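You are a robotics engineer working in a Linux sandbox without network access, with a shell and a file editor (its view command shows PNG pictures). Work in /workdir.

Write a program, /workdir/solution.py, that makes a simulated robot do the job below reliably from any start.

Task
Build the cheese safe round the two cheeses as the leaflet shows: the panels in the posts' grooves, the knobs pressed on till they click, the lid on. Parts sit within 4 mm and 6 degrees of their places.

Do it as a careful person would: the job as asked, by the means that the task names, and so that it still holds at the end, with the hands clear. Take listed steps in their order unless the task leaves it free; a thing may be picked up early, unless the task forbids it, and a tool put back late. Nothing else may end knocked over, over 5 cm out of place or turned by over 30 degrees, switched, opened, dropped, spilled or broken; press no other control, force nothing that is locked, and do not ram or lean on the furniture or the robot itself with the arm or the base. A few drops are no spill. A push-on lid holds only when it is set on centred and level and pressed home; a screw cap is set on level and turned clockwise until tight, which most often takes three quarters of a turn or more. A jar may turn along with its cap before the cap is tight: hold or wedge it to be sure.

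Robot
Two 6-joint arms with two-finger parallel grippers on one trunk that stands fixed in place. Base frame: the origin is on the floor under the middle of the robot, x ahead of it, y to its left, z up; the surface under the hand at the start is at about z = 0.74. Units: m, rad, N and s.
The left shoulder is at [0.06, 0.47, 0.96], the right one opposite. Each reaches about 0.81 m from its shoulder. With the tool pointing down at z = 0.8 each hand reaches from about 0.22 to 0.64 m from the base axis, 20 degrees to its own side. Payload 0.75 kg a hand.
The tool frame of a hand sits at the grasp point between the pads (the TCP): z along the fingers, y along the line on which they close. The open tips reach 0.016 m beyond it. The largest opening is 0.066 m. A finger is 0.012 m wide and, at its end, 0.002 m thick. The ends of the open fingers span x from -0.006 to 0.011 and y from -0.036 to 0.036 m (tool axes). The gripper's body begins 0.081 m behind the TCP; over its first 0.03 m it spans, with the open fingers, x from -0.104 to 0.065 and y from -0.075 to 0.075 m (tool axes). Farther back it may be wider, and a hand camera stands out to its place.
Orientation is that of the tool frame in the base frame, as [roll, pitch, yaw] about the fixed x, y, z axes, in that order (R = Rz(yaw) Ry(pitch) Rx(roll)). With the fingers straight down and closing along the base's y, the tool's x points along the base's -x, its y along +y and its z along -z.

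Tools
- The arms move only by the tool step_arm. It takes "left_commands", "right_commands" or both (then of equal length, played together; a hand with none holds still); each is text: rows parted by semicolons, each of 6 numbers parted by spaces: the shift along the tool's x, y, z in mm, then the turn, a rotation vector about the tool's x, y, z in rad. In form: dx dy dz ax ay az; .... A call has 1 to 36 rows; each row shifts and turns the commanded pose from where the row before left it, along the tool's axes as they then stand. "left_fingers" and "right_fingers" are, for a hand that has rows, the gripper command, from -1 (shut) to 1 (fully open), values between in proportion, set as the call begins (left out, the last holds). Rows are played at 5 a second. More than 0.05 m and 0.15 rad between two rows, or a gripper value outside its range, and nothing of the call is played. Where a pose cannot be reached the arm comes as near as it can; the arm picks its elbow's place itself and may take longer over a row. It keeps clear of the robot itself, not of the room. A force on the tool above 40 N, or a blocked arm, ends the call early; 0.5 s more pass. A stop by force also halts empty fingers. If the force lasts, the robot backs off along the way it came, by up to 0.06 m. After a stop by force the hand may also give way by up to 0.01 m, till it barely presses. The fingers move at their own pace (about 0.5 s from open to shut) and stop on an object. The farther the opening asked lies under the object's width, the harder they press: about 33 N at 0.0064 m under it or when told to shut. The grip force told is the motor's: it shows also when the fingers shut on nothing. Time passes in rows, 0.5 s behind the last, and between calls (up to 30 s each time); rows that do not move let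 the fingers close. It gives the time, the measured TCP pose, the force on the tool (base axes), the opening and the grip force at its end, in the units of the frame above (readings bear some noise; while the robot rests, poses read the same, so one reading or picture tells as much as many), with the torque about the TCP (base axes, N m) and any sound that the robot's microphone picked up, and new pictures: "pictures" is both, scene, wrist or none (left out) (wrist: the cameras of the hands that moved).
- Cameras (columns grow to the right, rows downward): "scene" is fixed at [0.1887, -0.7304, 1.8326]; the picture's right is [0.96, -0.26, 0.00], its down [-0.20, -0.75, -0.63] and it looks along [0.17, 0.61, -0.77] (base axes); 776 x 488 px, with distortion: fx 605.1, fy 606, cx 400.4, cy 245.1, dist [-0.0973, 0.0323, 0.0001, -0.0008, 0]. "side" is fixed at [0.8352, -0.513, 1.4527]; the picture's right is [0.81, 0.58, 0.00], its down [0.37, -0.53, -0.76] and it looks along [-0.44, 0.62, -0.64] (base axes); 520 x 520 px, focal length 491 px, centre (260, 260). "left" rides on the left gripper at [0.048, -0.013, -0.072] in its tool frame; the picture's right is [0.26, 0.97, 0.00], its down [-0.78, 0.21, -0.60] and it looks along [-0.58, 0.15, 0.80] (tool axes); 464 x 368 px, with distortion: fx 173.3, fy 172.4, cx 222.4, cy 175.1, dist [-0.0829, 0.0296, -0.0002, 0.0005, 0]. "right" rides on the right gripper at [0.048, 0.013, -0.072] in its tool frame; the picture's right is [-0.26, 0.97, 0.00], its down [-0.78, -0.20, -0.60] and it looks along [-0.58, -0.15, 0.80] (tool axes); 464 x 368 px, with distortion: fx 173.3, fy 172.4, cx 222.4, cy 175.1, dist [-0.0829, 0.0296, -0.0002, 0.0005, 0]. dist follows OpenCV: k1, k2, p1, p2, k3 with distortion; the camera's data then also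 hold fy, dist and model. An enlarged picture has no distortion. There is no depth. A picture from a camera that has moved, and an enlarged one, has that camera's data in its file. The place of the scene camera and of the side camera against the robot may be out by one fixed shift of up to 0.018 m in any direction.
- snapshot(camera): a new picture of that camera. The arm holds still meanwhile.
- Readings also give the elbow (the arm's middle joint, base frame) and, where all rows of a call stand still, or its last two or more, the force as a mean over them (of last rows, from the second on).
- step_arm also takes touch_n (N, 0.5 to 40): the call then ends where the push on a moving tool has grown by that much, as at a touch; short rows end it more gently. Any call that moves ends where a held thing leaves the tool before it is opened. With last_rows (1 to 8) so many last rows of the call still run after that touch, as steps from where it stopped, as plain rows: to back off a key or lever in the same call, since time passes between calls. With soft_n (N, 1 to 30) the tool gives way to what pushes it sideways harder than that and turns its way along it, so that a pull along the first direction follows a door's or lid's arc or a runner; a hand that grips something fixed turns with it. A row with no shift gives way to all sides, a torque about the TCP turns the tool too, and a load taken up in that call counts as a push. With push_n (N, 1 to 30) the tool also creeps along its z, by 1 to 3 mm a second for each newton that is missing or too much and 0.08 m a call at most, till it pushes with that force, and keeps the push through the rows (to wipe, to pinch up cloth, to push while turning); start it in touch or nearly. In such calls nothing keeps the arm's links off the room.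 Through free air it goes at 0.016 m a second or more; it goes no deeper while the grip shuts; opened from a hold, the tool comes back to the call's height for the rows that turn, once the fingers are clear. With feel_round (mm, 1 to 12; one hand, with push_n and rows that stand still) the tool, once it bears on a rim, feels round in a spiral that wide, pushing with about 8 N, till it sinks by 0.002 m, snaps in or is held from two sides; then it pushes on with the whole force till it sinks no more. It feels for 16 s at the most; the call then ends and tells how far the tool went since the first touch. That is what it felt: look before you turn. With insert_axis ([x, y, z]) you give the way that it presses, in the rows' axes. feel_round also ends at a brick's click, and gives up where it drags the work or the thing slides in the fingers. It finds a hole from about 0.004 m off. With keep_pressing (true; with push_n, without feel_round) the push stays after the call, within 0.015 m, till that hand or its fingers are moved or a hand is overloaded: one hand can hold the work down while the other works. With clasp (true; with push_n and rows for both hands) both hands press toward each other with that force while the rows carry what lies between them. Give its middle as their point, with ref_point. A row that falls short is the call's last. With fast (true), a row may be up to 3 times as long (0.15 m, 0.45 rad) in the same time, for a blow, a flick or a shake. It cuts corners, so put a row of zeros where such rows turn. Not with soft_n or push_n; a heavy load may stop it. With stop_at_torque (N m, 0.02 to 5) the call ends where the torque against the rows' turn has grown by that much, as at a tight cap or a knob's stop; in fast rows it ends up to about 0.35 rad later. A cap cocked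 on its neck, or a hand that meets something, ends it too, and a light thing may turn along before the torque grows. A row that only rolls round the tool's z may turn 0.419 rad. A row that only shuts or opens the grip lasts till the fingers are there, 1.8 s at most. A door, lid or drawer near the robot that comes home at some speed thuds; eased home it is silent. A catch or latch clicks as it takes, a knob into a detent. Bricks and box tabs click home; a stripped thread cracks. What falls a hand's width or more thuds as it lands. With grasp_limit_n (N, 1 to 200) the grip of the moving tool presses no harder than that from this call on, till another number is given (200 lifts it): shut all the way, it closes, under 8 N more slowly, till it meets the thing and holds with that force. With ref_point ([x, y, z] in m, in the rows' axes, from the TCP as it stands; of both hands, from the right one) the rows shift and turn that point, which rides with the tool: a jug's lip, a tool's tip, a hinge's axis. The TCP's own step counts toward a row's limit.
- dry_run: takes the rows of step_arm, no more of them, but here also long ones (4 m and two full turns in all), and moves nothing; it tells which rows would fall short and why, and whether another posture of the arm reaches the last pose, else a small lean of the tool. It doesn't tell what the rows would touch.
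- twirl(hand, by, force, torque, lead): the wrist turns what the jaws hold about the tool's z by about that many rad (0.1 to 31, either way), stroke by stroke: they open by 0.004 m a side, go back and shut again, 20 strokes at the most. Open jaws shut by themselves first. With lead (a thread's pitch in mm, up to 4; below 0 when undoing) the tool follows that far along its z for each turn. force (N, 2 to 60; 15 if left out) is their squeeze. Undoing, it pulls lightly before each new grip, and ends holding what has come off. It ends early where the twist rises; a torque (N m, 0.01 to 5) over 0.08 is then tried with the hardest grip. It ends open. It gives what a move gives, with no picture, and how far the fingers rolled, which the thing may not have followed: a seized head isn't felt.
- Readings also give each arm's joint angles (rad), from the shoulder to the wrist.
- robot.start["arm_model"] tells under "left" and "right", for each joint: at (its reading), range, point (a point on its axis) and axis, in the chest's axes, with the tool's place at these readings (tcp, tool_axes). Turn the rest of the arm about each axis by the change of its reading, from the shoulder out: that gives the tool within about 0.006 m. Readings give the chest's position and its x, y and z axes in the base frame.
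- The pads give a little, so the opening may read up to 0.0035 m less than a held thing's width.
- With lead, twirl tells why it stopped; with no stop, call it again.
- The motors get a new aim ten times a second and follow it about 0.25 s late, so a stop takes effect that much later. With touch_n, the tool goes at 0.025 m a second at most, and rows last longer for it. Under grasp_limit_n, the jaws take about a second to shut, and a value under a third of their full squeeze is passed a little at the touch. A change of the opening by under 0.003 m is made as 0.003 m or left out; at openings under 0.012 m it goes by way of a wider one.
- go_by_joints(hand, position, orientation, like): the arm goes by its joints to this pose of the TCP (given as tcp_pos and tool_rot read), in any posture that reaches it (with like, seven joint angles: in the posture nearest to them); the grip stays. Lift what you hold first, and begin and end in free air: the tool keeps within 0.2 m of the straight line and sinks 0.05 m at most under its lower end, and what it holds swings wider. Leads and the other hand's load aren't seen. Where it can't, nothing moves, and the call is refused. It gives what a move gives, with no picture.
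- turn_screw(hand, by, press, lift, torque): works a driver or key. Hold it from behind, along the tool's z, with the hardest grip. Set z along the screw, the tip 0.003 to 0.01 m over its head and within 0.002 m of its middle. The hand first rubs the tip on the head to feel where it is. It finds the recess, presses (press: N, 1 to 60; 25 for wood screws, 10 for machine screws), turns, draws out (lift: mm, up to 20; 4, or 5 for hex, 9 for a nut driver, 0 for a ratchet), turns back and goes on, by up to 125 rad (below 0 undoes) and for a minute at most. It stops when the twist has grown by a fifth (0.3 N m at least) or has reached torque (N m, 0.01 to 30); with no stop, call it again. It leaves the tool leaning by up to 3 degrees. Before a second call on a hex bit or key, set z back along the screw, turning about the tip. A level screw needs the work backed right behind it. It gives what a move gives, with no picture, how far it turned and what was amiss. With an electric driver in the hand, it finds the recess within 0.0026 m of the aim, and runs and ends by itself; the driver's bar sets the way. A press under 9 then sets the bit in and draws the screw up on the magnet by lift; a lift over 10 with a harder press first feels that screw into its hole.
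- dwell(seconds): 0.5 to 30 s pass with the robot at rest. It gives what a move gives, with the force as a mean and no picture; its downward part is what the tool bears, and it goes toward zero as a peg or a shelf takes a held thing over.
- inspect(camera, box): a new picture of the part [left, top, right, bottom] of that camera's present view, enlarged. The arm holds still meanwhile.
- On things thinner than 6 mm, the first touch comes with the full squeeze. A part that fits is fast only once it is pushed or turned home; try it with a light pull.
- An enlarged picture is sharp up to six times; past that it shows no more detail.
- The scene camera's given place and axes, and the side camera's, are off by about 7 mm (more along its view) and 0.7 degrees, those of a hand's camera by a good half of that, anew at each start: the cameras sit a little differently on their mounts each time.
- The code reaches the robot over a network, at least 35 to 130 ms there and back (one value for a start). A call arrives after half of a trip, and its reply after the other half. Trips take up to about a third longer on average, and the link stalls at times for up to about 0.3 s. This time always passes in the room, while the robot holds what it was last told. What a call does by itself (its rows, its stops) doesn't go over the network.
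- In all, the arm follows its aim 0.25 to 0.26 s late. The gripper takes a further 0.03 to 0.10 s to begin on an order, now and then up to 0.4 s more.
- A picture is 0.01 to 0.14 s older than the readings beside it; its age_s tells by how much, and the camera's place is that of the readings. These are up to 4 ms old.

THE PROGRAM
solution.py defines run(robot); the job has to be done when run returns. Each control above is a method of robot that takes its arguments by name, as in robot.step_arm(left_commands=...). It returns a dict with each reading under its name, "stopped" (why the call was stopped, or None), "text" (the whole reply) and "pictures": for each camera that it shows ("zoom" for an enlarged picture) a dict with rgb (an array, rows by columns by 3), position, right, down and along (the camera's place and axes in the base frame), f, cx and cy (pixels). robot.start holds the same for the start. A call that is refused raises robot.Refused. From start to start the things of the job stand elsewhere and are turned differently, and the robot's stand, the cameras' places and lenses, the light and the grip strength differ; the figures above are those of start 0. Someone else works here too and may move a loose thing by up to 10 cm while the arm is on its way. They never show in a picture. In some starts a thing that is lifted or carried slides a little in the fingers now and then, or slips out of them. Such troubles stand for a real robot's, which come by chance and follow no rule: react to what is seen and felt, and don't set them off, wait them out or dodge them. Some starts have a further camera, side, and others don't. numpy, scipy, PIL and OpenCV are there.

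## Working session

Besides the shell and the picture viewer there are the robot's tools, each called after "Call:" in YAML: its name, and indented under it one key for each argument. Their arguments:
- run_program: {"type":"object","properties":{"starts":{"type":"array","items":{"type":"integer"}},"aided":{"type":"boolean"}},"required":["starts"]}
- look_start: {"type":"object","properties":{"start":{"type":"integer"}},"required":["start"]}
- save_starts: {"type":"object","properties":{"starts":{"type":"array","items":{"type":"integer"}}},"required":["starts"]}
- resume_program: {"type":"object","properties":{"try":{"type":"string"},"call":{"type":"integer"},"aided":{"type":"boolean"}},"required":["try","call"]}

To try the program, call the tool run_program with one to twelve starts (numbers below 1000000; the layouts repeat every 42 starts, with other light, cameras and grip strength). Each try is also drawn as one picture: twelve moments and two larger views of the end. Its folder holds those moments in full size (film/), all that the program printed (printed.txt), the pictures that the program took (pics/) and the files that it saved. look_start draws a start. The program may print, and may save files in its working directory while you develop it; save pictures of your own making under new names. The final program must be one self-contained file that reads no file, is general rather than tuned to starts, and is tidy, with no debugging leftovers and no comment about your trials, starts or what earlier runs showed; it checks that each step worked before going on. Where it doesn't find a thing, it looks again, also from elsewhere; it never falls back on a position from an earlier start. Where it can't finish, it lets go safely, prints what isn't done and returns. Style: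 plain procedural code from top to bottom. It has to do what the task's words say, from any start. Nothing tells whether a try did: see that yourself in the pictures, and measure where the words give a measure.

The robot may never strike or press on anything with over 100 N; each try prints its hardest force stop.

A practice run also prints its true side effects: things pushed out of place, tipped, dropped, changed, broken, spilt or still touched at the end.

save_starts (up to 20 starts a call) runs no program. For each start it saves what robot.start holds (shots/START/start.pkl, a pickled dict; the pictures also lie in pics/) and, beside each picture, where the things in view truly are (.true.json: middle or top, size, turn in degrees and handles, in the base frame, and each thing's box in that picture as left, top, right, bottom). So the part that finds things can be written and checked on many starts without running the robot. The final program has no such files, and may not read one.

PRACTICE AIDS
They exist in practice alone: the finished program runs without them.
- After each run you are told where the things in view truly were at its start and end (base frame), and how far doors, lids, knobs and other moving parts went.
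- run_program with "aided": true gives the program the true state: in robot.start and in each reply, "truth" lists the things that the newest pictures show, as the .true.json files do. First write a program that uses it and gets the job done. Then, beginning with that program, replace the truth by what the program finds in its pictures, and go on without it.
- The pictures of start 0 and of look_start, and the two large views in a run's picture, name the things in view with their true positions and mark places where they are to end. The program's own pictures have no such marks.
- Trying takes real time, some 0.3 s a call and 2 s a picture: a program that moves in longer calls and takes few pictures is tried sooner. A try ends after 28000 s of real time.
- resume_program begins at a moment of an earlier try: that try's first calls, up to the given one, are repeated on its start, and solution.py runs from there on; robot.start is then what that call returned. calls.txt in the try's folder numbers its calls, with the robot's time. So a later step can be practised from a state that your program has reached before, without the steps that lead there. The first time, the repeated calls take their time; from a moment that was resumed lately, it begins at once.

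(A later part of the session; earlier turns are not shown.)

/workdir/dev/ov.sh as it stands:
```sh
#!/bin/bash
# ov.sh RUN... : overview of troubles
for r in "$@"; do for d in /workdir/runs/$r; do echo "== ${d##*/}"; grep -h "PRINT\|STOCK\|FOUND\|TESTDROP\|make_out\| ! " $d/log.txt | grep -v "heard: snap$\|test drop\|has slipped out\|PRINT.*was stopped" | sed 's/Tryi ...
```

Call:
run_program:
  starts: [170,175,181,182,185,206,207,196,189,171]

```text
start 170: the program ran to its end; ended at 1756 s after 1422 calls; force stops 0; side effects: none; picture: runs/029_start170/film.png
truly, at the start (base frame, m): cheese safe base middle [0.494, 0.146, 0.754], turned -80.0 degrees; grooved corner post middle [0.332, 0.519, 0.823], turned -84.0 degrees; grooved corner post middle [0.338, 0.463, 0.823], turned -174.0 degrees; grooved corner post middle [0.344, 0.407, 0.823], turned -174.0 degrees; grooved corner post middle [0.35, 0.352, 0.823], turned 6.0 degrees; gauze panel middle [0.332, -0.078, 0.802], turned -90.0 degrees; gauze panel middle [0.374, -0.078, 0.802], turned -90.0 degrees; gauze panel middle [0.416, -0.078, 0.802], turned -90.0 degrees; gauze panel middle [0.458, -0.078, 0.802], turned -90.0 degrees; small clay saucer middle [0.377, 0.639, 0.75], turned -161.0 degrees; small hard cheese middle [0.425, -0.257, 0.762], turned -100.0 degrees; small clay saucer middle [0.502, 0.639, 0.75], turned -176.0 degrees; small hard cheese middle [0.501, -0.3, 0.762], turned -16.0 degrees; top frame middle [0.562, 0.388, 0.746], turned 4.0 degrees; green safe lid middle [0.586, -0.077, 0.758], turned -7.0 degrees; red corner knob middle [0.338, 0.164, 0.751], turned -149.0 degrees
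truly, at the end (base frame, m): cheese safe base middle [0.497, 0.354, 0.754], turned -80.0 degrees; grooved corner post middle [0.566, 0.452, 0.829], turned -170.0 degrees; grooved corner post middle [0.594, 0.284, 0.829], turned 99.0 degrees; grooved corner post middle [0.399, 0.424, 0.829], turned -81.0 degrees; grooved corner post middle [0.427, 0.256, 0.829], turned 10.0 degrees; gauze panel middle [0.483, 0.438, 0.825], turned 9.0 degrees; gauze panel middle [0.51, 0.27, 0.825], turned 10.0 degrees; gauze panel middle [0.58, 0.368, 0.825], turned -80.0 degrees; gauze panel middle [0.412, 0.34, 0.825], turned -80.0 degrees; small clay saucer middle [0.461, 0.379, 0.76], turned 98.0 degrees; small hard cheese middle [0.461, 0.38, 0.777], turned -99.0 degrees; small clay saucer middle [0.53, 0.329, 0.76], turned 144.0 degrees; small hard cheese middle [0.532, 0.328, 0.777], turned 0.0 degrees; top frame middle [0.497, 0.354, 0.89], turned 9.0 degrees; green safe lid middle [0.497, 0.353, 0.907], turned 9.0 degrees; red corner knob middle [0.427, 0.256, 0.907], turned -141.0 degrees
The cheese safe is built.

start 175: the program ran to its end; ended at 1726 s after 1457 calls; force stops 0; side effects: none; picture: runs/029_start175/film.png
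truly, at the start (base frame, m): cheese safe base middle [0.494, 0.181, 0.754], turned -98.0 degrees; grooved corner post middle [0.367, 0.541, 0.823], turned -84.0 degrees; grooved corner post middle [0.373, 0.486, 0.823], turned -174.0 degrees; grooved corner post middle [0.379, 0.43, 0.823], turned -174.0 degrees; grooved corner post middle [0.385, 0.375, 0.823], turned 6.0 degrees; gauze panel middle [0.321, -0.038, 0.802], turned -92.0 degrees; gauze panel middle [0.363, -0.04, 0.802], turned -92.0 degrees; gauze panel middle [0.405, -0.041, 0.802], turned -92.0 degrees; gauze panel middle [0.447, -0.043, 0.802], turned -92.0 degrees; small clay saucer middle [0.354, 0.659, 0.75], turned 4.0 degrees; small hard cheese middle [0.621, -0.156, 0.762], turned 55.0 degrees; small clay saucer middle [0.47, 0.688, 0.75], turned 135.0 degrees; small hard cheese middle [0.466, -0.315, 0.762], turned -65.0 degrees; top frame middle [0.538, 0.459, 0.746], turned -92.0 degrees; green safe lid middle [0.58, -0.028, 0.758], turned -90.0 degrees; red corner knob middle [0.297, 0.221, 0.751], turned -92.0 degrees
truly, at the end (base frame, m): cheese safe base middle [0.53, 0.363, 0.754], turned -84.0 degrees; grooved corner post middle [0.624, 0.288, 0.829], turned 96.0 degrees; grooved corner post middle [0.606, 0.457, 0.829], turned -174.0 degrees; grooved corner post middle [0.436, 0.439, 0.829], turned -84.0 degrees; grooved corner post middle [0.455, 0.27, 0.829], turned 6.0 degrees; gauze panel middle [0.52, 0.448, 0.825], turned 6.0 degrees; gauze panel middle [0.539, 0.279, 0.825], turned 6.0 degrees; gauze panel middle [0.446, 0.355, 0.825], turned -84.0 degrees; gauze panel middle [0.615, 0.373, 0.825], turned -84.0 degrees; small clay saucer middle [0.496, 0.391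, 0.76], turned -78.0 degrees; small hard cheese middle [0.565, 0.335, 0.777], turned 94.0 degrees; small clay saucer middle [0.562, 0.336, 0.76], turned 94.0 degrees; small hard cheese middle [0.496, 0.391, 0.777], turned -50.0 degrees; top frame middle [0.531, 0.363, 0.89], turned -84.0 degrees; green safe lid middle [0.531, 0.362, 0.907], turned -84.0 degrees; red corner knob middle [0.436, 0.439, 0.907], turned -56.0 degrees
The cheese safe is built.

start 181: the program ran to its end; ended at 1844 s after 1444 calls; force stops 0; side effects: none; picture: runs/029_start181/film.png
truly, at the start (base frame, m): cheese safe base middle [0.487, 0.106, 0.754], turned -90.0 degrees; grooved corner post middle [0.368, 0.444, 0.823], turned -95.0 degrees; grooved corner post middle [0.363, 0.388, 0.823], turned 175.0 degrees; grooved corner post middle [0.358, 0.332, 0.823], turned 175.0 degrees; grooved corner post middle [0.353, 0.276, 0.823], turned -5.0 degrees; gauze panel middle [0.329, -0.119, 0.802], turned -91.0 degrees; gauze panel middle [0.371, -0.12, 0.802], turned -91.0 degrees; gauze panel middle [0.413, -0.121, 0.802], turned -91.0 degrees; gauze panel middle [0.455, -0.121, 0.802], turned -91.0 degrees; small clay saucer middle [0.444, 0.622, 0.75], turned 122.0 degrees; small hard cheese middle [0.51, -0.298, 0.762], turned -170.0 degrees; small clay saucer middle [0.65, 0.547, 0.75], turned 91.0 degrees; small hard cheese middle [0.426, -0.393, 0.762], turned 124.0 degrees; top frame middle [0.537, 0.338, 0.746], turned -91.0 degrees; green safe lid middle [0.586, -0.146, 0.758], turned -87.0 degrees; red corner knob middle [0.353, 0.134, 0.751], turned 127.0 degrees
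truly, at the end (base frame, m): cheese safe base middle [0.501, 0.356, 0.754], turned -95.0 degrees; grooved corner post middle [0.578, 0.264, 0.829], turned 85.0 degrees; grooved corner post middle [0.594, 0.433, 0.829], turned 175.0 degrees; grooved corner post middle [0.409, 0.279, 0.829], turned -5.0 degrees; gauze panel middle [0.509, 0.441, 0.825], turned -5.0 degrees; gauze panel middle [0.417, 0.364, 0.825], turned -95.0 degrees; gauze panel middle [0.586, 0.348, 0.825], turned -96.0 degrees; gauze panel middle [0.493, 0.271, 0.825], turned -5.0 degrees; small clay saucer middle [0.527, 0.322, 0.76], turned 83.0 degrees; small hard cheese middle [0.529, 0.322, 0.777], turned -147.0 degrees; small clay saucer middle [0.475, 0.39, 0.76], turned 139.0 degrees; small hard cheese middle [0.474, 0.391, 0.777], turned -131.0 degrees; top frame middle [0.502, 0.356, 0.89], turned -96.0 degrees; green safe lid middle [0.502, 0.356, 0.907], turned -95.0 degrees; red corner knob middle [0.409, 0.28, 0.907], turned 141.0 degrees; red corner knob middle [0.425, 0.449, 0.907], turned -78.0 degrees
The cheese safe is built.

start 182: the program ran to its end; ended at 1962 s after 1518 calls; force stops 0; side effects: none; picture: runs/029_start182/film.png
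truly, at the start (base frame, m): cheese safe base middle [0.498, 0.003, 0.754], turned -91.0 degrees; grooved corner post middle [0.334, 0.363, 0.823], turned -92.0 degrees; grooved corner post middle [0.332, 0.307, 0.823], turned 178.0 degrees; grooved corner post middle [0.33, 0.251, 0.823], turned 178.0 degrees; grooved corner post middle [0.328, 0.196, 0.823], turned -2.0 degrees; gauze panel middle [0.324, -0.222, 0.802], turned -94.0 degrees; gauze panel middle [0.366, -0.225, 0.802], turned -94.0 degrees; gauze panel middle [0.408, -0.228, 0.802], turned -94.0 degrees; gauze panel middle [0.45, -0.231, 0.802], turned -94.0 degrees; small clay saucer middle [0.424, 0.543, 0.75], turned 3.0 degrees; small hard cheese middle [0.604, -0.446, 0.762], turned -116.0 degrees; small clay saucer middle [0.537, 0.461, 0.75], turned 119.0 degrees; small hard cheese middle [0.405, -0.406, 0.762], turned 40.0 degrees; top frame middle [0.545, 0.246, 0.746], turned 5.0 degrees; green safe lid middle [0.587, -0.252, 0.758], turned -112.0 degrees; red corner knob middle [0.35, 0.049, 0.751], turned 99.0 degrees
truly, at the end (base frame, m): cheese safe base middle [0.48, 0.291, 0.754], turned -91.0 degrees; grooved corner post middle [0.564, 0.204, 0.829], turned 89.0 degrees; grooved corner post middle [0.567, 0.375, 0.829], turned 179.0 degrees; grooved corner post middle [0.397, 0.377, 0.829], turned -91.0 degrees; grooved corner post middle [0.394, 0.208, 0.829], turned -2.0 degrees; gauze panel middle [0.565, 0.29, 0.825], turned -91.0 degrees; gauze panel middle [0.395, 0.293, 0.825], turned -91.0 degrees; gauze panel middle [0.478, 0.206, 0.825], turned -1.0 degrees; gauze panel middle [0.482, 0.376, 0.825], turned -1.0 degrees; small clay saucer middle [0.45, 0.322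, 0.76], turned -61.0 degrees; small hard cheese middle [0.451, 0.322, 0.777], turned -26.0 degrees; small clay saucer middle [0.509, 0.259, 0.76], turned 125.0 degrees; small hard cheese middle [0.513, 0.259, 0.777], turned 129.0 degrees; top frame middle [0.481, 0.291, 0.89], turned -1.0 degrees; green safe lid middle [0.48, 0.291, 0.907], turned -91.0 degrees; red corner knob middle [0.566, 0.374, 0.907], turned 142.0 degrees
The cheese safe is built.

start 185: the program ran to its end; ended at 1836 s after 1486 calls; force stops 0; side effects: none; picture: runs/029_start185/film.png
truly, at the start (base frame, m): cheese safe base middle [0.567, 0.141, 0.754], turned -87.0 degrees; grooved corner post middle [0.395, 0.469, 0.823], turned -90.0 degrees; grooved corner post middle [0.395, 0.413, 0.823], turned 180.0 degrees; grooved corner post middle [0.395, 0.357, 0.823], turned 180.0 degrees; grooved corner post middle [0.395, 0.301, 0.823], turned 0.0 degrees; gauze panel middle [0.383, -0.076, 0.802], turned -89.0 degrees; gauze panel middle [0.425, -0.075, 0.802], turned -89.0 degrees; gauze panel middle [0.467, -0.075, 0.802], turned -89.0 degrees; gauze panel middle [0.509, -0.074, 0.802], turned -89.0 degrees; small clay saucer middle [0.408, 0.604, 0.75], turned -166.0 degrees; small hard cheese middle [0.43, -0.318, 0.762], turned -2.0 degrees; small clay saucer middle [0.641, 0.653, 0.75], turned -26.0 degrees; small hard cheese middle [0.579, -0.038, 0.762], turned -2.0 degrees; top frame middle [0.596, 0.379, 0.746], turned -86.0 degrees; green safe lid middle [0.647, -0.193, 0.758], turned -73.0 degrees; red corner knob middle [0.461, 0.384, 0.751], turned -16.0 degrees
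truly, at the end (base frame, m): cheese safe base middle [0.555, 0.412, 0.754], turned -71.0 degrees; grooved corner post middle [0.663, 0.36, 0.829], turned 109.0 degrees; grooved corner post middle [0.608, 0.521, 0.829], turned -161.0 degrees; grooved corner post middle [0.447, 0.465, 0.829], turned -71.0 degrees; grooved corner post middle [0.503, 0.304, 0.829], turned 19.0 degrees; gauze panel middle [0.527, 0.492, 0.825], turned 19.0 degrees; gauze panel middle [0.583, 0.332, 0.825], turned 19.0 degrees; gauze panel middle [0.636, 0.441, 0.825], turned -71.0 degrees; gauze panel middle [0.475, 0.385, 0.825], turned -71.0 degrees; small clay saucer middle [0.593, 0.392, 0.76], turned -119.0 degrees; small hard cheese middle [0.594, 0.393, 0.777], turned 8.0 degrees; small clay saucer middle [0.517, 0.431, 0.76], turned -11.0 degrees; small hard cheese middle [0.518, 0.431, 0.777], turned -36.0 degrees; top frame middle [0.556, 0.412, 0.89], turned -71.0 degrees; green safe lid middle [0.555, 0.412, 0.907], turned 19.0 degrees; red corner knob middle [0.503, 0.304, 0.907], turned -77.0 degrees
The cheese safe is built.

start 206: the program ran to its end; ended at 669 s after 474 calls; force stops 0; side effects: none; picture: runs/029_start206/film.png
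truly, at the start (base frame, m): cheese safe base middle [0.505, 0.118, 0.754], turned -93.0 degrees; grooved corner post middle [0.341, 0.474, 0.823], turned -85.0 degrees; grooved corner post middle [0.346, 0.418, 0.823], turned -175.0 degrees; grooved corner post middle [0.35, 0.362, 0.823], turned -175.0 degrees; grooved corner post middle [0.355, 0.306, 0.823], turned 5.0 degrees; gauze panel middle [0.331, -0.133, 0.802], turned -91.0 degrees; gauze panel middle [0.373, -0.133, 0.802], turned -91.0 degrees; gauze panel middle [0.415, -0.134, 0.802], turned -91.0 degrees; gauze panel middle [0.457, -0.135, 0.802], turned -91.0 degrees; small clay saucer middle [0.395, 0.621, 0.75], turned 102.0 degrees; small hard cheese middle [0.323, -0.328, 0.762], turned -175.0 degrees; small clay saucer middle [0.499, 0.57, 0.75], turned 18.0 degrees; small hard cheese middle [0.548, -0.291, 0.762], turned -104.0 degrees; top frame middle [0.516, 0.346, 0.746], turned -94.0 degrees; green safe lid middle [0.611, -0.137, 0.758], turned -92.0 degrees; red corner knob middle [0.346, 0.225, 0.751], turned 118.0 degrees
truly, at the end (base frame, m): cheese safe base middle [0.503, 0.324, 0.754], turned -86.0 degrees; grooved corner post middle [0.341, 0.474, 0.823], turned -85.0 degrees; grooved corner post middle [0.346, 0.418, 0.823], turned -175.0 degrees; grooved corner post middle [0.35, 0.362, 0.823], turned -175.0 degrees; grooved corner post middle [0.355, 0.306, 0.823], turned 5.0 degrees; gauze panel middle [0.331, -0.133, 0.802], turned -91.0 degrees; gauze panel middle [0.373, -0.133, 0.802], turned -91.0 degrees; gauze panel middle [0.415, -0.134, 0.802], turned -91.0 degrees; gauze panel middle [0.457, -0.135, 0.802], turned -91.0 degrees; small clay saucer middle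 [0.47, 0.352, 0.76], turned 78.0 degrees; small hard cheese middle [0.672, 0.163, 0.765], turned 158.0 degrees; small clay saucer middle [0.535, 0.295, 0.76], turned -47.0 degrees; small hard cheese middle [0.548, -0.291, 0.762], turned -104.0 degrees; top frame middle [0.484, 0.552, 0.746], turned -86.0 degrees; green safe lid middle [0.611, -0.137, 0.758], turned -92.0 degrees; red corner knob middle [0.346, 0.225, 0.751], turned 118.0 degrees
Giving up: the fallen cheese cannot be taken.
Not done: 2 of 2 cheeses not in place; 4 of 4 posts not in place; 4 of 4 panels not in place; 1 of 1 frames not in place; 4 of 4 knobs not in place; 1 of 1 lids not in place.

start 207: the program ran to its end; ended at 1860 s after 1524 calls; force stops 0; side effects: none; picture: runs/029_start207/film.png
truly, at the start (base frame, m): cheese safe base middle [0.477, 0.168, 0.754], turned -94.0 degrees; grooved corner post middle [0.359, 0.497, 0.823], turned -90.0 degrees; grooved corner post middle [0.359, 0.441, 0.823], turned -180.0 degrees; grooved corner post middle [0.36, 0.385, 0.823], turned -180.0 degrees; grooved corner post middle [0.361, 0.33, 0.823], turned 0.0 degrees; gauze panel middle [0.33, -0.058, 0.802], turned -92.0 degrees; gauze panel middle [0.372, -0.059, 0.802], turned -92.0 degrees; gauze panel middle [0.414, -0.061, 0.802], turned -92.0 degrees; gauze panel middle [0.456, -0.062, 0.802], turned -92.0 degrees; small clay saucer middle [0.429, 0.61, 0.75], turned 174.0 degrees; small hard cheese middle [0.451, -0.295, 0.762], turned 167.0 degrees; small clay saucer middle [0.667, 0.581, 0.75], turned 133.0 degrees; small hard cheese middle [0.608, -0.237, 0.762], turned 40.0 degrees; top frame middle [0.53, 0.39, 0.746], turned -90.0 degrees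; green safe lid middle [0.618, -0.034, 0.758], turned -90.0 degrees; red corner knob middle [0.295, 0.358, 0.751], turned -59.0 degrees
truly, at the end (base frame, m): cheese safe base middle [0.503, 0.347, 0.754], turned -89.0 degrees; grooved corner post middle [0.588, 0.433, 0.829], turned -179.0 degrees; grooved corner post middle [0.589, 0.263, 0.829], turned 90.0 degrees; grooved corner post middle [0.418, 0.431, 0.829], turned -89.0 degrees; grooved corner post middle [0.419, 0.261, 0.829], turned 0.0 degrees; gauze panel middle [0.502, 0.432, 0.825], turned 1.0 degrees; gauze panel middle [0.503, 0.262, 0.825], turned 0.0 degrees; gauze panel middle [0.418, 0.347, 0.825], turned -89.0 degrees; gauze panel middle [0.589, 0.348, 0.825], turned -89.0 degrees; small clay saucer middle [0.533, 0.316, 0.76], turned 119.0 degrees; small hard cheese middle [0.471, 0.376, 0.777], turned -80.0 degrees; small clay saucer middle [0.471, 0.377, 0.76], turned -176.0 degrees; small hard cheese middle [0.535, 0.315, 0.777], turned 91.0 degrees; top frame middle [0.504, 0.347, 0.89], turned -89.0 degrees; green safe lid middle [0.503, 0.347, 0.907], turned -89.0 degrees; red corner knob middle [0.589, 0.263, 0.907], turned -150.0 degrees
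The cheese safe is built.

start 196: the program ran to its end; ended at 1888 s after 1540 calls; force stops 0; side effects: none; picture: runs/029_start196/film.png
truly, at the start (base frame, m): cheese safe base middle [0.482, 0.043, 0.754], turned -94.0 degrees; grooved corner post middle [0.34, 0.361, 0.823], turned -88.0 degrees; grooved corner post middle [0.343, 0.305, 0.823], turned -178.0 degrees; grooved corner post middle [0.345, 0.249, 0.823], turned -178.0 degrees; grooved corner post middle [0.347, 0.193, 0.823], turned 2.0 degrees; gauze panel middle [0.339, -0.217, 0.802], turned -91.0 degrees; gauze panel middle [0.381, -0.217, 0.802], turned -91.0 degrees; gauze panel middle [0.423, -0.218, 0.802], turned -91.0 degrees; gauze panel middle [0.465, -0.218, 0.802], turned -91.0 degrees; small clay saucer middle [0.324, 0.454, 0.75], turned -120.0 degrees; small hard cheese middle [0.417, -0.425, 0.762], turned -176.0 degrees; small clay saucer middle [0.446, 0.483, 0.75], turned -55.0 degrees; small hard cheese middle [0.601, -0.369, 0.762], turned 49.0 degrees; top frame middle [0.537, 0.292, 0.746], turned -72.0 degrees; green safe lid middle [0.605, -0.191, 0.758], turned -4.0 degrees; red corner knob middle [0.313, 0.097, 0.751], turned -94.0 degrees
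truly, at the end (base frame, m): cheese safe base middle [0.489, 0.262, 0.754], turned -88.0 degrees; grooved corner post middle [0.576, 0.18, 0.829], turned 92.0 degrees; grooved corner post middle [0.401, 0.345, 0.829], turned -88.0 degrees; grooved corner post middle [0.406, 0.175, 0.829], turned 2.0 degrees; gauze panel middle [0.573, 0.266, 0.825], turned 92.0 degrees; gauze panel middle [0.404, 0.26, 0.825], turned -88.0 degrees; gauze panel middle [0.49, 0.178, 0.825], turned 2.0 degrees; gauze panel middle [0.486, 0.347, 0.825], turned 2.0 degrees; small clay saucer middle [0.455, 0.292, 0.76], turned 113.0 degrees; small hard cheese middle [0.456, 0.293, 0.777], turned -104.0 degrees; small clay saucer middle [0.519, 0.232, 0.76], turned -28.0 degrees; small hard cheese middle [0.523, 0.23, 0.777], turned 42.0 degrees; top frame middle [0.489, 0.262, 0.89], turned 2.0 degrees; green safe lid middle [0.488, 0.262, 0.907], turned 2.0 degrees; red corner knob middle [0.571, 0.35, 0.907], turned -44.0 degrees; red corner knob middle [0.406, 0.175, 0.907], turned 101.0 degrees
The cheese safe is built.

start 189: the program ran to its end; ended at 2067 s after 1626 calls; force stops 0; side effects: none; picture: runs/029_start189/film.png
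truly, at the start (base frame, m): cheese safe base middle [0.557, 0.013, 0.754], turned -88.0 degrees; grooved corner post middle [0.433, 0.331, 0.823], turned -94.0 degrees; grooved corner post middle [0.429, 0.275, 0.823], turned 176.0 degrees; grooved corner post middle [0.426, 0.219, 0.823], turned 176.0 degrees; grooved corner post middle [0.423, 0.163, 0.823], turned -4.0 degrees; gauze panel middle [0.364, -0.223, 0.802], turned -90.0 degrees; gauze panel middle [0.406, -0.224, 0.802], turned -90.0 degrees; gauze panel middle [0.448, -0.224, 0.802], turned -90.0 degrees; gauze panel middle [0.49, -0.224, 0.802], turned -90.0 degrees; small clay saucer middle [0.385, 0.433, 0.75], turned -101.0 degrees; small hard cheese middle [0.562, -0.482, 0.762], turned -22.0 degrees; small clay saucer middle [0.603, 0.513, 0.75], turned 173.0 degrees; small hard cheese middle [0.472, -0.378, 0.762], turned 27.0 degrees; top frame middle [0.597, 0.321, 0.746], turned -98.0 degrees; green safe lid middle [0.628, -0.264, 0.758], turned 1.0 degrees; red corner knob middle [0.371, 0.104, 0.751], turned -48.0 degrees
truly, at the end (base frame, m): cheese safe base middle [0.505, 0.483, 0.754], turned -93.0 degrees; grooved corner post middle [0.415, 0.402, 0.829], turned -3.0 degrees; grooved corner post middle [0.594, 0.563, 0.829], turned 177.0 degrees; grooved corner post middle [0.425, 0.572, 0.829], turned -93.0 degrees; grooved corner post middle [0.585, 0.394, 0.829], turned 87.0 degrees; gauze panel middle [0.59, 0.478, 0.825], turned 87.0 degrees; gauze panel middle [0.42, 0.487, 0.825], turned 87.0 degrees; gauze panel middle [0.509, 0.568, 0.825], turned -3.0 degrees; gauze panel middle [0.501, 0.398, 0.825], turned -3.0 degrees; small clay saucer middle [0.477, 0.516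, 0.76], turned 11.0 degrees; small hard cheese middle [0.476, 0.515, 0.777], turned 104.0 degrees; top frame middle [0.505, 0.482, 0.89], turned 87.0 degrees; green safe lid middle [0.505, 0.482, 0.907], turned 87.0 degrees; red corner knob middle [0.425, 0.572, 0.907], turned 38.0 degrees; red corner knob middle [0.594, 0.563, 0.907], turned 133.0 degrees; red corner knob middle [0.585, 0.394, 0.907], turned 104.0 degrees
The cheese safe is built.

start 171: the program ran to its end; ended at 1975 s after 1522 calls; force stops 0; side effects: none; picture: runs/029_start171/film.png
truly, at the start (base frame, m): cheese safe base middle [0.499, 0.095, 0.754], turned -9.0 degrees; grooved corner post middle [0.345, 0.419, 0.823], turned -90.0 degrees; grooved corner post middle [0.345, 0.363, 0.823], turned 180.0 degrees; grooved corner post middle [0.345, 0.307, 0.823], turned 180.0 degrees; grooved corner post middle [0.345, 0.251, 0.823], turned 0.0 degrees; gauze panel middle [0.352, -0.129, 0.802], turned -97.0 degrees; gauze panel middle [0.393, -0.134, 0.802], turned -97.0 degrees; gauze panel middle [0.435, -0.14, 0.802], turned -97.0 degrees; gauze panel middle [0.477, -0.145, 0.802], turned -97.0 degrees; small clay saucer middle [0.347, 0.542, 0.75], turned 150.0 degrees; small hard cheese middle [0.376, -0.412, 0.762], turned 113.0 degrees; small clay saucer middle [0.515, 0.543, 0.75], turned -165.0 degrees; small hard cheese middle [0.478, -0.287, 0.762], turned -99.0 degrees; top frame middle [0.541, 0.362, 0.746], turned -88.0 degrees; green safe lid middle [0.623, -0.242, 0.758], turned -111.0 degrees; red corner knob middle [0.282, 0.272, 0.751], turned 15.0 degrees
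truly, at the end (base frame, m): cheese safe base middle [0.485, 0.287, 0.754], turned 0.0 degrees; grooved corner post middle [0.57, 0.372, 0.829], turned -180.0 degrees; grooved corner post middle [0.57, 0.202, 0.829], turned 90.0 degrees; grooved corner post middle [0.4, 0.371, 0.829], turned -90.0 degrees; grooved corner post middle [0.4, 0.202, 0.829], turned 1.0 degrees; gauze panel middle [0.484, 0.201, 0.825], turned 0.0 degrees; gauze panel middle [0.571, 0.287, 0.825], turned -90.0 degrees; gauze panel middle [0.4, 0.287, 0.825], turned -90.0 degrees; gauze panel middle [0.485, 0.371, 0.825], turned 0.0 degrees; small clay saucer middle [0.517, 0.319, 0.76], turned -8.0 degrees; small hard cheese middle [0.455, 0.256, 0.777], turned 114.0 degrees; small clay saucer middle [0.455, 0.255, 0.76], turned 155.0 degrees; top frame middle [0.486, 0.286, 0.89], turned -90.0 degrees; green safe lid middle [0.485, 0.286, 0.907], turned -90.0 degrees; red corner knob middle [0.57, 0.202, 0.907], turned -73.0 degrees; red corner knob middle [0.4, 0.371, 0.907], turned -170.0 degrees
The cheese safe is built.
```

```bash
cd /workdir; W=150 N=10 bash dev/ov.sh '029_*'; sed -n 147,215p dev/src/70_plan.py; sed -n 95,200p dev/src/20_shapes.py
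```

```text
== 029_start170
1422 1756 PRINT The cheese safe is built.
== 029_start171
 372 559 STOCK moved [('knob', array([354.6, 17.3, 739.2]))]
 372 559 PRINT the knob has moved.
1522 1974 PRINT The cheese safe is built.
== 029_start175
 394 542 ! step_arm stopped in row 8 (right hand): the held thing left the tool
 422 582 make_out True [ 517.8 -303.5 761.6] None
 422 582 FOUND cheese [ 516.5 -303.9 762.9] lean 0 askew False on None TRUE None
1457 1726 PRINT The cheese safe is built.
== 029_start181
1444 1844 PRINT The cheese safe is built.
== 029_start182
 464 682 STOCK moved [('cheese', array([ 518.1, -409.2, 741.9]))]
 464 682 PRINT the cheese has moved.
1518 1962 PRINT The cheese safe is built.
== 029_start185
 133 268 STOCK moved [('saucer', array([375.2, 560.4, 739.9]))]
 133 268 PRINT the saucer has moved.
1486 1836 PRINT The cheese safe is built.
== 029_start189
1626 2066 PRINT The cheese safe is built.
== 029_start196
 289 440 STOCK moved [('knob', array([302.9, 0.1, 739.4]))]
 289 440 PRINT the knob has moved.
1540 1888 PRINT The cheese safe is built.
== 029_start206
 381 556 ! step_arm stopped in row 19 (left hand): the held thing left the tool
 409 596 make_out True [534.2 145.5 763.2] None
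 409 596 FOUND cheese [534.4 145.2 762.4] lean 1 askew False on None TRUE None
 429 617 ! step_arm stopped in row 13 (left hand): the held thing left the tool
 457 655 make_out True [672.8 173.6 763.8] None
 457 655 FOUND cheese [672. 172.7 764.8] lean 90 askew True on None TRUE None
 457 655 PRINT the fallen cheese cannot be taken.
 473 655 PRINT Giving up: the fallen cheese cannot be taken.
 474 669 PRINT Not done: 2 of 2 cheeses not in place; 4 of 4 posts not in place; 4 of 4 panels not in place; 1 of 1 frames not in place; 4 of 4 knobs 
== 029_start207
 504 697 ! step_arm stopped in row 8 (right hand): the held thing left the tool
 532 739 make_out False [ 432.7 -300.8 760.5] None
 543 759 make_out True [ 406.3 -297.6 762.3] None
 543 759 FOUND cheese [ 359.8 -258.3 762.6] lean 1 askew False on None TRUE None
1524 1860 PRINT The cheese safe is built.
def plan_handover(giver, thing, seats):
    """How one hand takes a panel by an upper corner and passes it to the other, which sets it into a seat.

    Gives the cost, both grasps and the panel's pose at the meeting.
    """
    taker, opening = OTHER[giver], size_of(thing, 'opening')
    taking, leaving = stance_of(giver, thing, LIFT), stance_of(taker, thing, size_of(thing, 'rise'))
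    firsts = [(turn @ shift(x=-0.062, z=0.104) @ downward((0, 0, 0), yaw, tilt * np.cos(yaw)) @ inv(PAD), 0.2 * tilt)
              for turn in turns(2) for yaw in (0, np.pi) for tilt in np.radians([35, 45, 55, 65, 75])]
    firsts = [(g, cost + taking(thing['pose'] @ g)) for g, cost in firsts]
    seconds = [(g, cost + min(leaving(goal @ g) for goal in like_poses(thing, seats))) for g, cost in grasps_of('panel')]
    meetings = [pose(rz(yaw) @ ry(pitch), (x, y, 0.95)) @ turn for x in (0.27, 0.36) for y in (-0.07, 0, 0.07, 0.14)
                for yaw in np.radians([70, 90, 110]) for pitch in (-0.3, 0, 0.3) for turn in turns(2)]
    scene, points = solids(shapes_of(all_but([thing])) + list(ROOM.values())), hand_points(opening)
    best, stances = (np.inf, None, None, None), {hand: stance_of(hand, thing, 0.0, []) for hand in HANDS}
    for (first, a), (second, b) in sorted(itertools.product(firsts, seconds), key=lambda pair: pair[0][1] + pair[1][1]):
        if a + b >= best[0]:
            break
        hand_at = lambda T: solids(finger_shapes(T, opening) + [(PALM, T)])
        gap = min(clearance(apply(second @ shift(z=-back), points), hand_at(first)) for back in (0, BACK / 2, BACK))
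        for T in meetings if gap > 0.012 else []:
            cost = a + b + 40 * (0.03 - gap) + stances[giver](T @ first) + stances[taker](T @ second)
            if cost < best[0] and clearance(apply(T, np.r_[SHAPE['panel']['points'], apply(first, points)]), scene) > 0.025:
                best = cost, first, second, T
    return best


# ---------------------------------------------------------------- the safe's seats, and where to build it

SEATS = dict(
    saucer=[shift(a * MM, a * MM, 10 * MM) for a in (31, -31)],
    cheese=[shift(a * MM, a * MM, 15 * MM) for a in (31, -31)],
    post=[turn @ shift(-85 * MM, -85 * MM, 28 * MM) for turn in turns(4)],
    panel=[turn @ shift(0, 85 * MM, 28 * MM) for turn in turns(4)],
    frame=[shift(z=144 * MM)],
    knob=[turn @ shift(85 * MM, 85 * MM, 156 * MM) for turn in turns(4)],
    lid=[shift(z=148 * MM)])
PASSING_PLACE = make_shape(drums([(52, 0), (52, 20)]), gap=50)
WHOLE_SAFE = make_shape([block((-100, -100, 0), (100, 100, 178))], gap=50)


def loose(kind):
    return [t for t in THINGS if t['kind'] == kind and not t['seated']]


def free_seats(kind):
    base = THINGS[0]
    taken = [t['pose'][:3, 3] for t in THINGS if t['kind'] == kind and t['seated']]
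    seats = [T for T in (base['pose'] @ seat for seat in SEATS[kind]) if all(norm(T[:3, 3] - p) > 0.02 for p in taken)]
    if kind == 'cheese':
        saucers = [t['pose'][:3, 3] for t in THINGS if t['kind'] == 'saucer']
        seats = [shift(*min((p - T[:3, 3] for p in saucers), key=norm)[:2] / 2) @ T for T in seats]
    return seats


def slots_of(thing):
    """The poses in which a post or panel stands in its slot of the rack."""
    if not thing['home']:
        return []
    rack, slot = thing['home']
    return [rack['pose'] @ slot @ turn for turn in turns(4 if thing['kind'] == 'post' else 1)]


def swept(poses, margin=0.0):
    """The space that the base or the frame takes up on its way through the poses."""
    outline = block((-0.1 - margin, -0.1 - margin, 0), (0.1 + margin, 0.1 + margin, 0.028))
    poses = [pose(rz(yaw_of(T)), (*T[:2, 3], TABLE)) for T in poses]
    return [(make_shape([np.r_[apply(A, outline), apply(B, outline)] / MM], gap=1000), np.eye(4))
            for A, B in zip(poses, poses[1:] or poses)]
    peg = [(4, 116), (4, 136), (1, 139)]
    wood = [loft([section(3.6, 0), section(3.6, 112), section(5.5, 116)]),
            loft([square(7, -17), square(7, 0)]), lathe(peg, first=1)]
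    hulls = [block((-13, -13, 0), (6, 6, 116)), block((-7, -7, -17), (7, 7, 0)), drums(peg)[0]]
    hulls += [np.array([(i * x, j * y, z) for g, z in ((3.6, 0), (3.6, 112), (5.5, 116))
                        for x in (g, 13) for y in (g, 13)]) for i, j in ((1, 1), (1, -1), (-1, 1))]
    return make_shape(hulls, [(WOOD, e) for e in wood])


def panel_shape():
    """It stands on its lower edge, along x."""
    outline = lambda t: np.array([(x, z, t) for x, z in (
        (76, 0.2), (78.1, 2.5), (78.1, 112.5), (76, 114.8), (-76, 114.8), (-78.1, 112.5), (-78.1, 2.5), (-76, 0.2))])
    window = loft([square(60.4, t, (0, 57.5), 39.5) for t in (2.8, -2.8)], 1, -1)[:8]
    upright = rx(np.pi / 2).T
    green = np.concatenate([loft([outline(-2.8), outline(2.8)]), window]) @ upright
    return make_shape([np.r_[outline(-2.8), outline(2.8)] @ upright], [(GREEN, green)], 12, crease=0.5)


def lid_shape():
    handle = [(10, 14.5), (10, 24), (12.2, 31.8), (9.7, 36), (2, 37)]
    green = [loft([square(68.5, 0), square(68.5, 8)]), loft([square(73.6, 8), square(73.6, 14.5)])]
    hulls = [block((-68.5, -68.5, 0), (68.5, 68.5, 8)), block((-73.6, -73.6, 8), (73.6, 73.6, 14.5))]
    return make_shape(hulls + drums(handle[:4]), [(GREEN, e) for e in green] + [(WOOD, lathe(handle, first=1))], 12)


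def saucer_shape():
    rim = [(33 + 1.9 * np.cos(a), 18.4 + 1.9 * np.sin(a)) for a in np.radians(np.arange(-15, 166, 30))]
    profile = [(29.7, 0), (29.7, 4)] + rim + [(27, 4.5)]
    wall = [(29.5, 0), (34.8, 19.5), (31.4, 19.5), (26, 0)]
    hulls = [np.array([(r * np.cos(a), r * np.sin(a), z) for r, z in wall for a in (k * np.pi / 8, (k + 1) * np.pi / 8)])
             for k in range(16)]
    return make_shape(hulls + drums([(30, 0), (30, 4)]), [(RED, lathe(profile))])


def round_shape(tint, profile):
    return make_shape(drums(profile), [(tint, lathe(profile))], 6, tint)


def rack_shape(half_x, half_y, slots, slot_x, slot_y):
    edges = [loft([square(half_x, 0, half_y=half_y), square(half_x, 22, half_y=half_y)])]
    edges += [loft([square(slot_x, z, at, slot_y) for z in (22, 5)], 1)[:4] for at in slots]
    return make_shape([block((-half_x, -half_y, 0), (half_x, half_y, 22))], [(DARK, e) for e in edges], 20)


POST_SLOTS = [(x, 0) for x in (-84, -28, 28, 84)]
PANEL_SLOTS = [(0, y) for y in (-63, -21, 21, 63)]
SHAPE = dict(
    base=base_shape(), frame=frame_shape(), post=post_shape(), panel=panel_shape(), lid=lid_shape(),
    saucer=saucer_shape(), post_rack=rack_shape(110, 25, POST_SLOTS, 7.5, 7.5),
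    panel_rack=rack_shape(90, 78, PANEL_SLOTS, 79, 3.3),
    cheese=round_shape(YELLOW, [(21.3, 0), (23.6, 3.8), (24.3, 20), (24.2, 37), (21.7, 42.5), (18.8, 43.8)]),
    knob=round_shape(RED, [(8.2, 0), (11, 15.3), (10.2, 20), (6, 22)]))

# The arm's own shapes: a finger is drawn for the +y side with its pad at y = 0.
FINGER = make_shape([
    np.r_[block((-3, 0, 16), (8, 2.5, 16)), block((-6, 0, 0), (11, 10, 0)), block((-26, 4, -50), (28, 29, -50))],
    np.r_[block((-26, 4, -50), (28, 29, -50)), block((-26, 4, -100), (28, 43, -70))]], gap=5)
PALM = make_shape([block((-40, -62, -110), (32, 62, -70)), block((-45, -35, -225), (32, 35, -110)),
                   block((-113, -24, -143), (-45, 24, -94)), block((32, -27, -95), (64, 27, -66))], gap=16)
FOREARM = make_shape([block((-30, -35, -20), (30, 35, 320))], gap=30)
UPPER_ARM = make_shape([block((-30, -45, -30), (80, 45, 320))], gap=30)


def solids(items):
    """The solids of (shape, pose) pairs in the base frame: their face planes and their enclosing balls."""
    planes, balls = [np.zeros((0, FACES, 4))], [np.zeros((0, 4))]
    for shape, T in items:
        normal = shape['planes'][..., :3] @ T[:3, :3].T
        planes.append(np.dstack([normal, shape['planes'][..., 3] - normal @ T[:3, 3]]))
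        balls.append(np.c_[apply(T, shape['balls'][:, :3]), shape['balls'][:, 3]])
    return np.concatenate(planes), np.concatenate(balls)


def distances(points, scene, limit=0.03):
    """Each point's distance (at most limit) from the solids; below zero inside one."""
    planes, balls = scene
    near = norm(np.clip(balls[:, :3], points.min(0), points.max(0)) - balls[:, :3]) < balls[:, 3] + limit
    planes, balls = planes[near], balls[near]
    apart = (balls[:, :3] ** 2).sum(1)[:, None] - 2 * balls[:, :3] @ points.T + (points ** 2).sum(1)
    out = np.full(len(points), limit)
    for faces, beyond in zip(planes, np.sqrt(np.abs(apart)) - balls[:, 3:]):
        close = beyond < out
        out[close] = np.clip((faces[:, :3] @ points[close].T + faces[:, 3:]).max(0), beyond[close], out[close])
    return out


def clearance(points, scene, limit=0.03):
    return distances(points, scene, limit).min()


def hidden(points, eye, scene):
    """Which points the solids hide from the eye."""
    planes, balls = scene
    outside = (planes @ np.r_[eye, 1]).max(1) > 0
    planes, balls = planes[outside], balls[outside]
    ray, to_ball = unit(points - eye), balls[:, :3] - eye
    along = ray @ to_ball.T
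    i, k = np.nonzero(((to_ball ** 2).sum(1) - along ** 2 < balls[:, 3] ** 2)
                      & (along - balls[:, 3] < norm(points - eye)[:, None]))
    at_point = (planes[k] @ np.c_[points[i], np.ones(len(i))][..., None])[..., 0] + 0.4 * MM
    at_eye = (planes @ np.r_[eye, 1])[k] + 0.4 * MM
    cut = at_point / np.where(at_point == at_eye, 1e-9, at_point - at_eye)
    enter = np.where(at_point > 0, np.where(at_eye > 0, 2, cut), 0).max(1, initial=0)
    leave = np.where((at_point <= 0) & (at_eye > 0), cut, 1).min(1, initial=1)
    return np.bincount(i[enter < leave], minlength=len(points)) > 0
```

```bash
cd /workdir; sed -n 1,65p dev/src/10_geometry.py; grep -n "def taking_cost" -A8 dev/src/70_plan.py; grep -n "def gap_between" -A6 dev/src/*.py; cat dev/ld.py; cat dev/t61.py
```

```text
# ---------------------------------------------------------------- geometry

def rx(a):
    c, s = np.cos(a), np.sin(a)
    return np.array([[1, 0, 0], [0, c, -s], [0, s, c]])


def ry(a):
    c, s = np.cos(a), np.sin(a)
    return np.array([[c, 0, s], [0, 1, 0], [-s, 0, c]])


def rz(a):
    c, s = np.cos(a), np.sin(a)
    return np.array([[c, -s, 0], [s, c, 0], [0, 0, 1]])


def pose(R=None, p=(0, 0, 0)):
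    T = np.eye(4)
    if R is not None:
        T[:3, :3] = R
    T[:3, 3] = p
    return T


def shift(x=0.0, y=0.0, z=0.0):
    return pose(None, (x, y, z))


def apply(T, X):
    return X @ T[:3, :3].T + T[:3, 3]


def twist(x):
    """The pose with shift x[:3] and rotation vector x[3:]."""
    return pose(cv2.Rodrigues(np.array(x[3:], float))[0], x[:3])


def untwist(T):
    return np.r_[T[:3, 3], Rotation.from_matrix(T[:3, :3]).as_rotvec()]


def between(A, B, share):
    return A @ twist(untwist(inv(A) @ B) * share)


def yaw_of(T):
    return np.arctan2(T[1, 0] - T[0, 1], T[0, 0] + T[1, 1])


def lean_of(T):
    return np.arccos(np.clip(T[2, 2], -1, 1))


def norm(v):
    return np.linalg.norm(v, axis=-1)


def unit(v):
    return v / np.maximum(norm(v), 1e-12)[..., None]


def downward(point, yaw=0.0, tilt=0.0):
    """Tool pose with the fingers down, closing level; tilt leans them towards the heading yaw."""
    return pose(rz(yaw) @ ry(np.pi - tilt), point)
253:def taking_cost(thing, among=None, hands=HANDS):
254-    return min(plan_carry(hand, thing, among=among)[0] for hand in hands)
255-
256-
257-def plan_site(base, frame, keep_off, gap, odd_turns=()):
258-    """How the base slides, gap clear of what stays, to where the left arm reaches it best.
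259-
260-    Where no site is within reach at one go, the base goes as far left as it can, to make room for the frame.
261-    Gives the cost, the poses that the base passes and the frame's spot meanwhile.
dev/src/70_plan.py:218:def gap_between(things, items):
dev/src/70_plan.py-219-    scene = solids(items)
dev/src/70_plan.py-220-    return min([clearance(apply(T, shape['points']), scene) for shape, T in shapes_of(things)] + [0.03])
dev/src/70_plan.py-221-
dev/src/70_plan.py-222-
dev/src/70_plan.py-223-def reach_cost(site):
dev/src/70_plan.py-224-    """What it costs the left arm to reach the seats of posts and panels with the base at the site."""
import sys,pickle,glob,copy,cv2,numpy as np,time
sys.path.insert(0,'/workdir/dev')
import sol
from sol import *
from mont import montage
np.set_printoptions(linewidth=200,suppress=True,precision=2)
def rundir(n): return sorted(glob.glob('/workdir/runs/%s'%n if '_start' in n else '/workdir/runs/*_start%s'%n))[-1]
def load(n):
    d=rundir(n); f=open(d+'/dump.pkl','rb'); out=[]
    while True:
        try: e=pickle.load(f); e['dir']=d; out.append(e)
        except (EOFError,pickle.UnpicklingError): return out
def restore(st):
    st=copy.deepcopy(st)
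    for k in ('ARM','CAMERA','ROOM'): getattr(sol,k).clear(); getattr(sol,k).update(st[k])
    sol.THINGS[:]=st['THINGS']
def full(p,d):
    p=dict(p); p['rgb']=cv2.imread('%s/p%04d.png'%(d,p['id']))[:,:,::-1].copy(); p['blurred']={}
    p['robot']=list(zip([FINGER,FINGER,PALM,FOREARM,UPPER_ARM]*2,p['robot'])); return p
def overlay(p,items,others=(),sc=1,im=None,col=(255,255,0)):
    im=cv2.resize(p['rgb'][:,:,::-1],None,fx=sc,fy=sc,interpolation=cv2.INTER_CUBIC).copy() if im is None else im
    if items:
        X,uv,n,t=edge_samples(list(items),p,list(others),3000)
        for u in (uv+.5)*sc-.5: cv2.circle(im,(int(round(u[0]*16)),int(round(u[1]*16))),9,col,-1,cv2.LINE_AA,4)
    return im
def wire(p,shape,T,im,sc=1,col=(0,255,255)):
    for u in (pixels(p['lens'],apply(inv(p['pose'])@T,shape['points']))+.5)*sc-.5:
        if abs(u).max()<5000: cv2.circle(im,(int(round(u[0]*16)),int(round(u[1]*16))),9,col,-1,cv2.LINE_AA,4)
def ck(run,call=None):
    fs=sorted(glob.glob(rundir(run)+'/ck*.pkl'),key=lambda f:int(f.split('ck')[-1][:-4])); st=pickle.load(open(rundir(run)+'/ck%d.pkl'%call if call else fs[-1],'rb')); restore(st); LINK.update(st['LINK']); return st
from ld import *
# replay make_out: RUN[:call,call] ...
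ims=[]
for a in [a for a in sys.argv[1:] if a[0]!='-']:
  for d in sorted(glob.glob('/workdir/runs/'+a.split(':')[0])):
    run=d.split('/')[-1]; D=load(run); want=[int(c) for c in a.split(':')[1].split(',')] if ':' in a else None; n=0
    for i,e in enumerate(D):
        if e['tag']!='make_out': continue
        P=[]
        for x in D[i+1:]:
            if x['tag'] in('fit','make_out'): break
            if x['tag']=='pic': P.append(x)
        if not P or want and P[-1]['call'] not in want or (not want and n>=9): continue
        n+=1; restore(e['state']); LINK.update(e['state']['LINK']); t=THINGS[e['index']]; views=[full(x['pic'],d) for x in P]
        sol.views_round=lambda *a:(views[0]['name'],views); t0=time.time(); ok=sol.make_out(t,e['point'])
        c=[x for x in P[0]['truth'] or [] if ('small hard' if t['kind']=='cheese' else t['kind']) in x['name']]
        tr=min(c,key=lambda x:norm(x['centre']-middle_of(t))) if c else None
        print(run,P[-1]['call'],t['kind'],ok,(middle_of(t)*1000).round(),'lean %.0f'%np.degrees(lean_of(t['pose'])),'true',tr and ((np.array(tr['centre'])*1000).round(),tr.get('tilt')),'%.0fs'%(time.time()-t0),flush=True)
        ims.append(np.hstack([cv2.resize(overlay(v,shapes_of([t]) if ok else [],shapes_of(all_but([t]))),(380,300)) for v in (views+views)[:5]]))
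if '-p' in sys.argv: cv2.imwrite('m1.png',np.vstack(ims[:4]))
```

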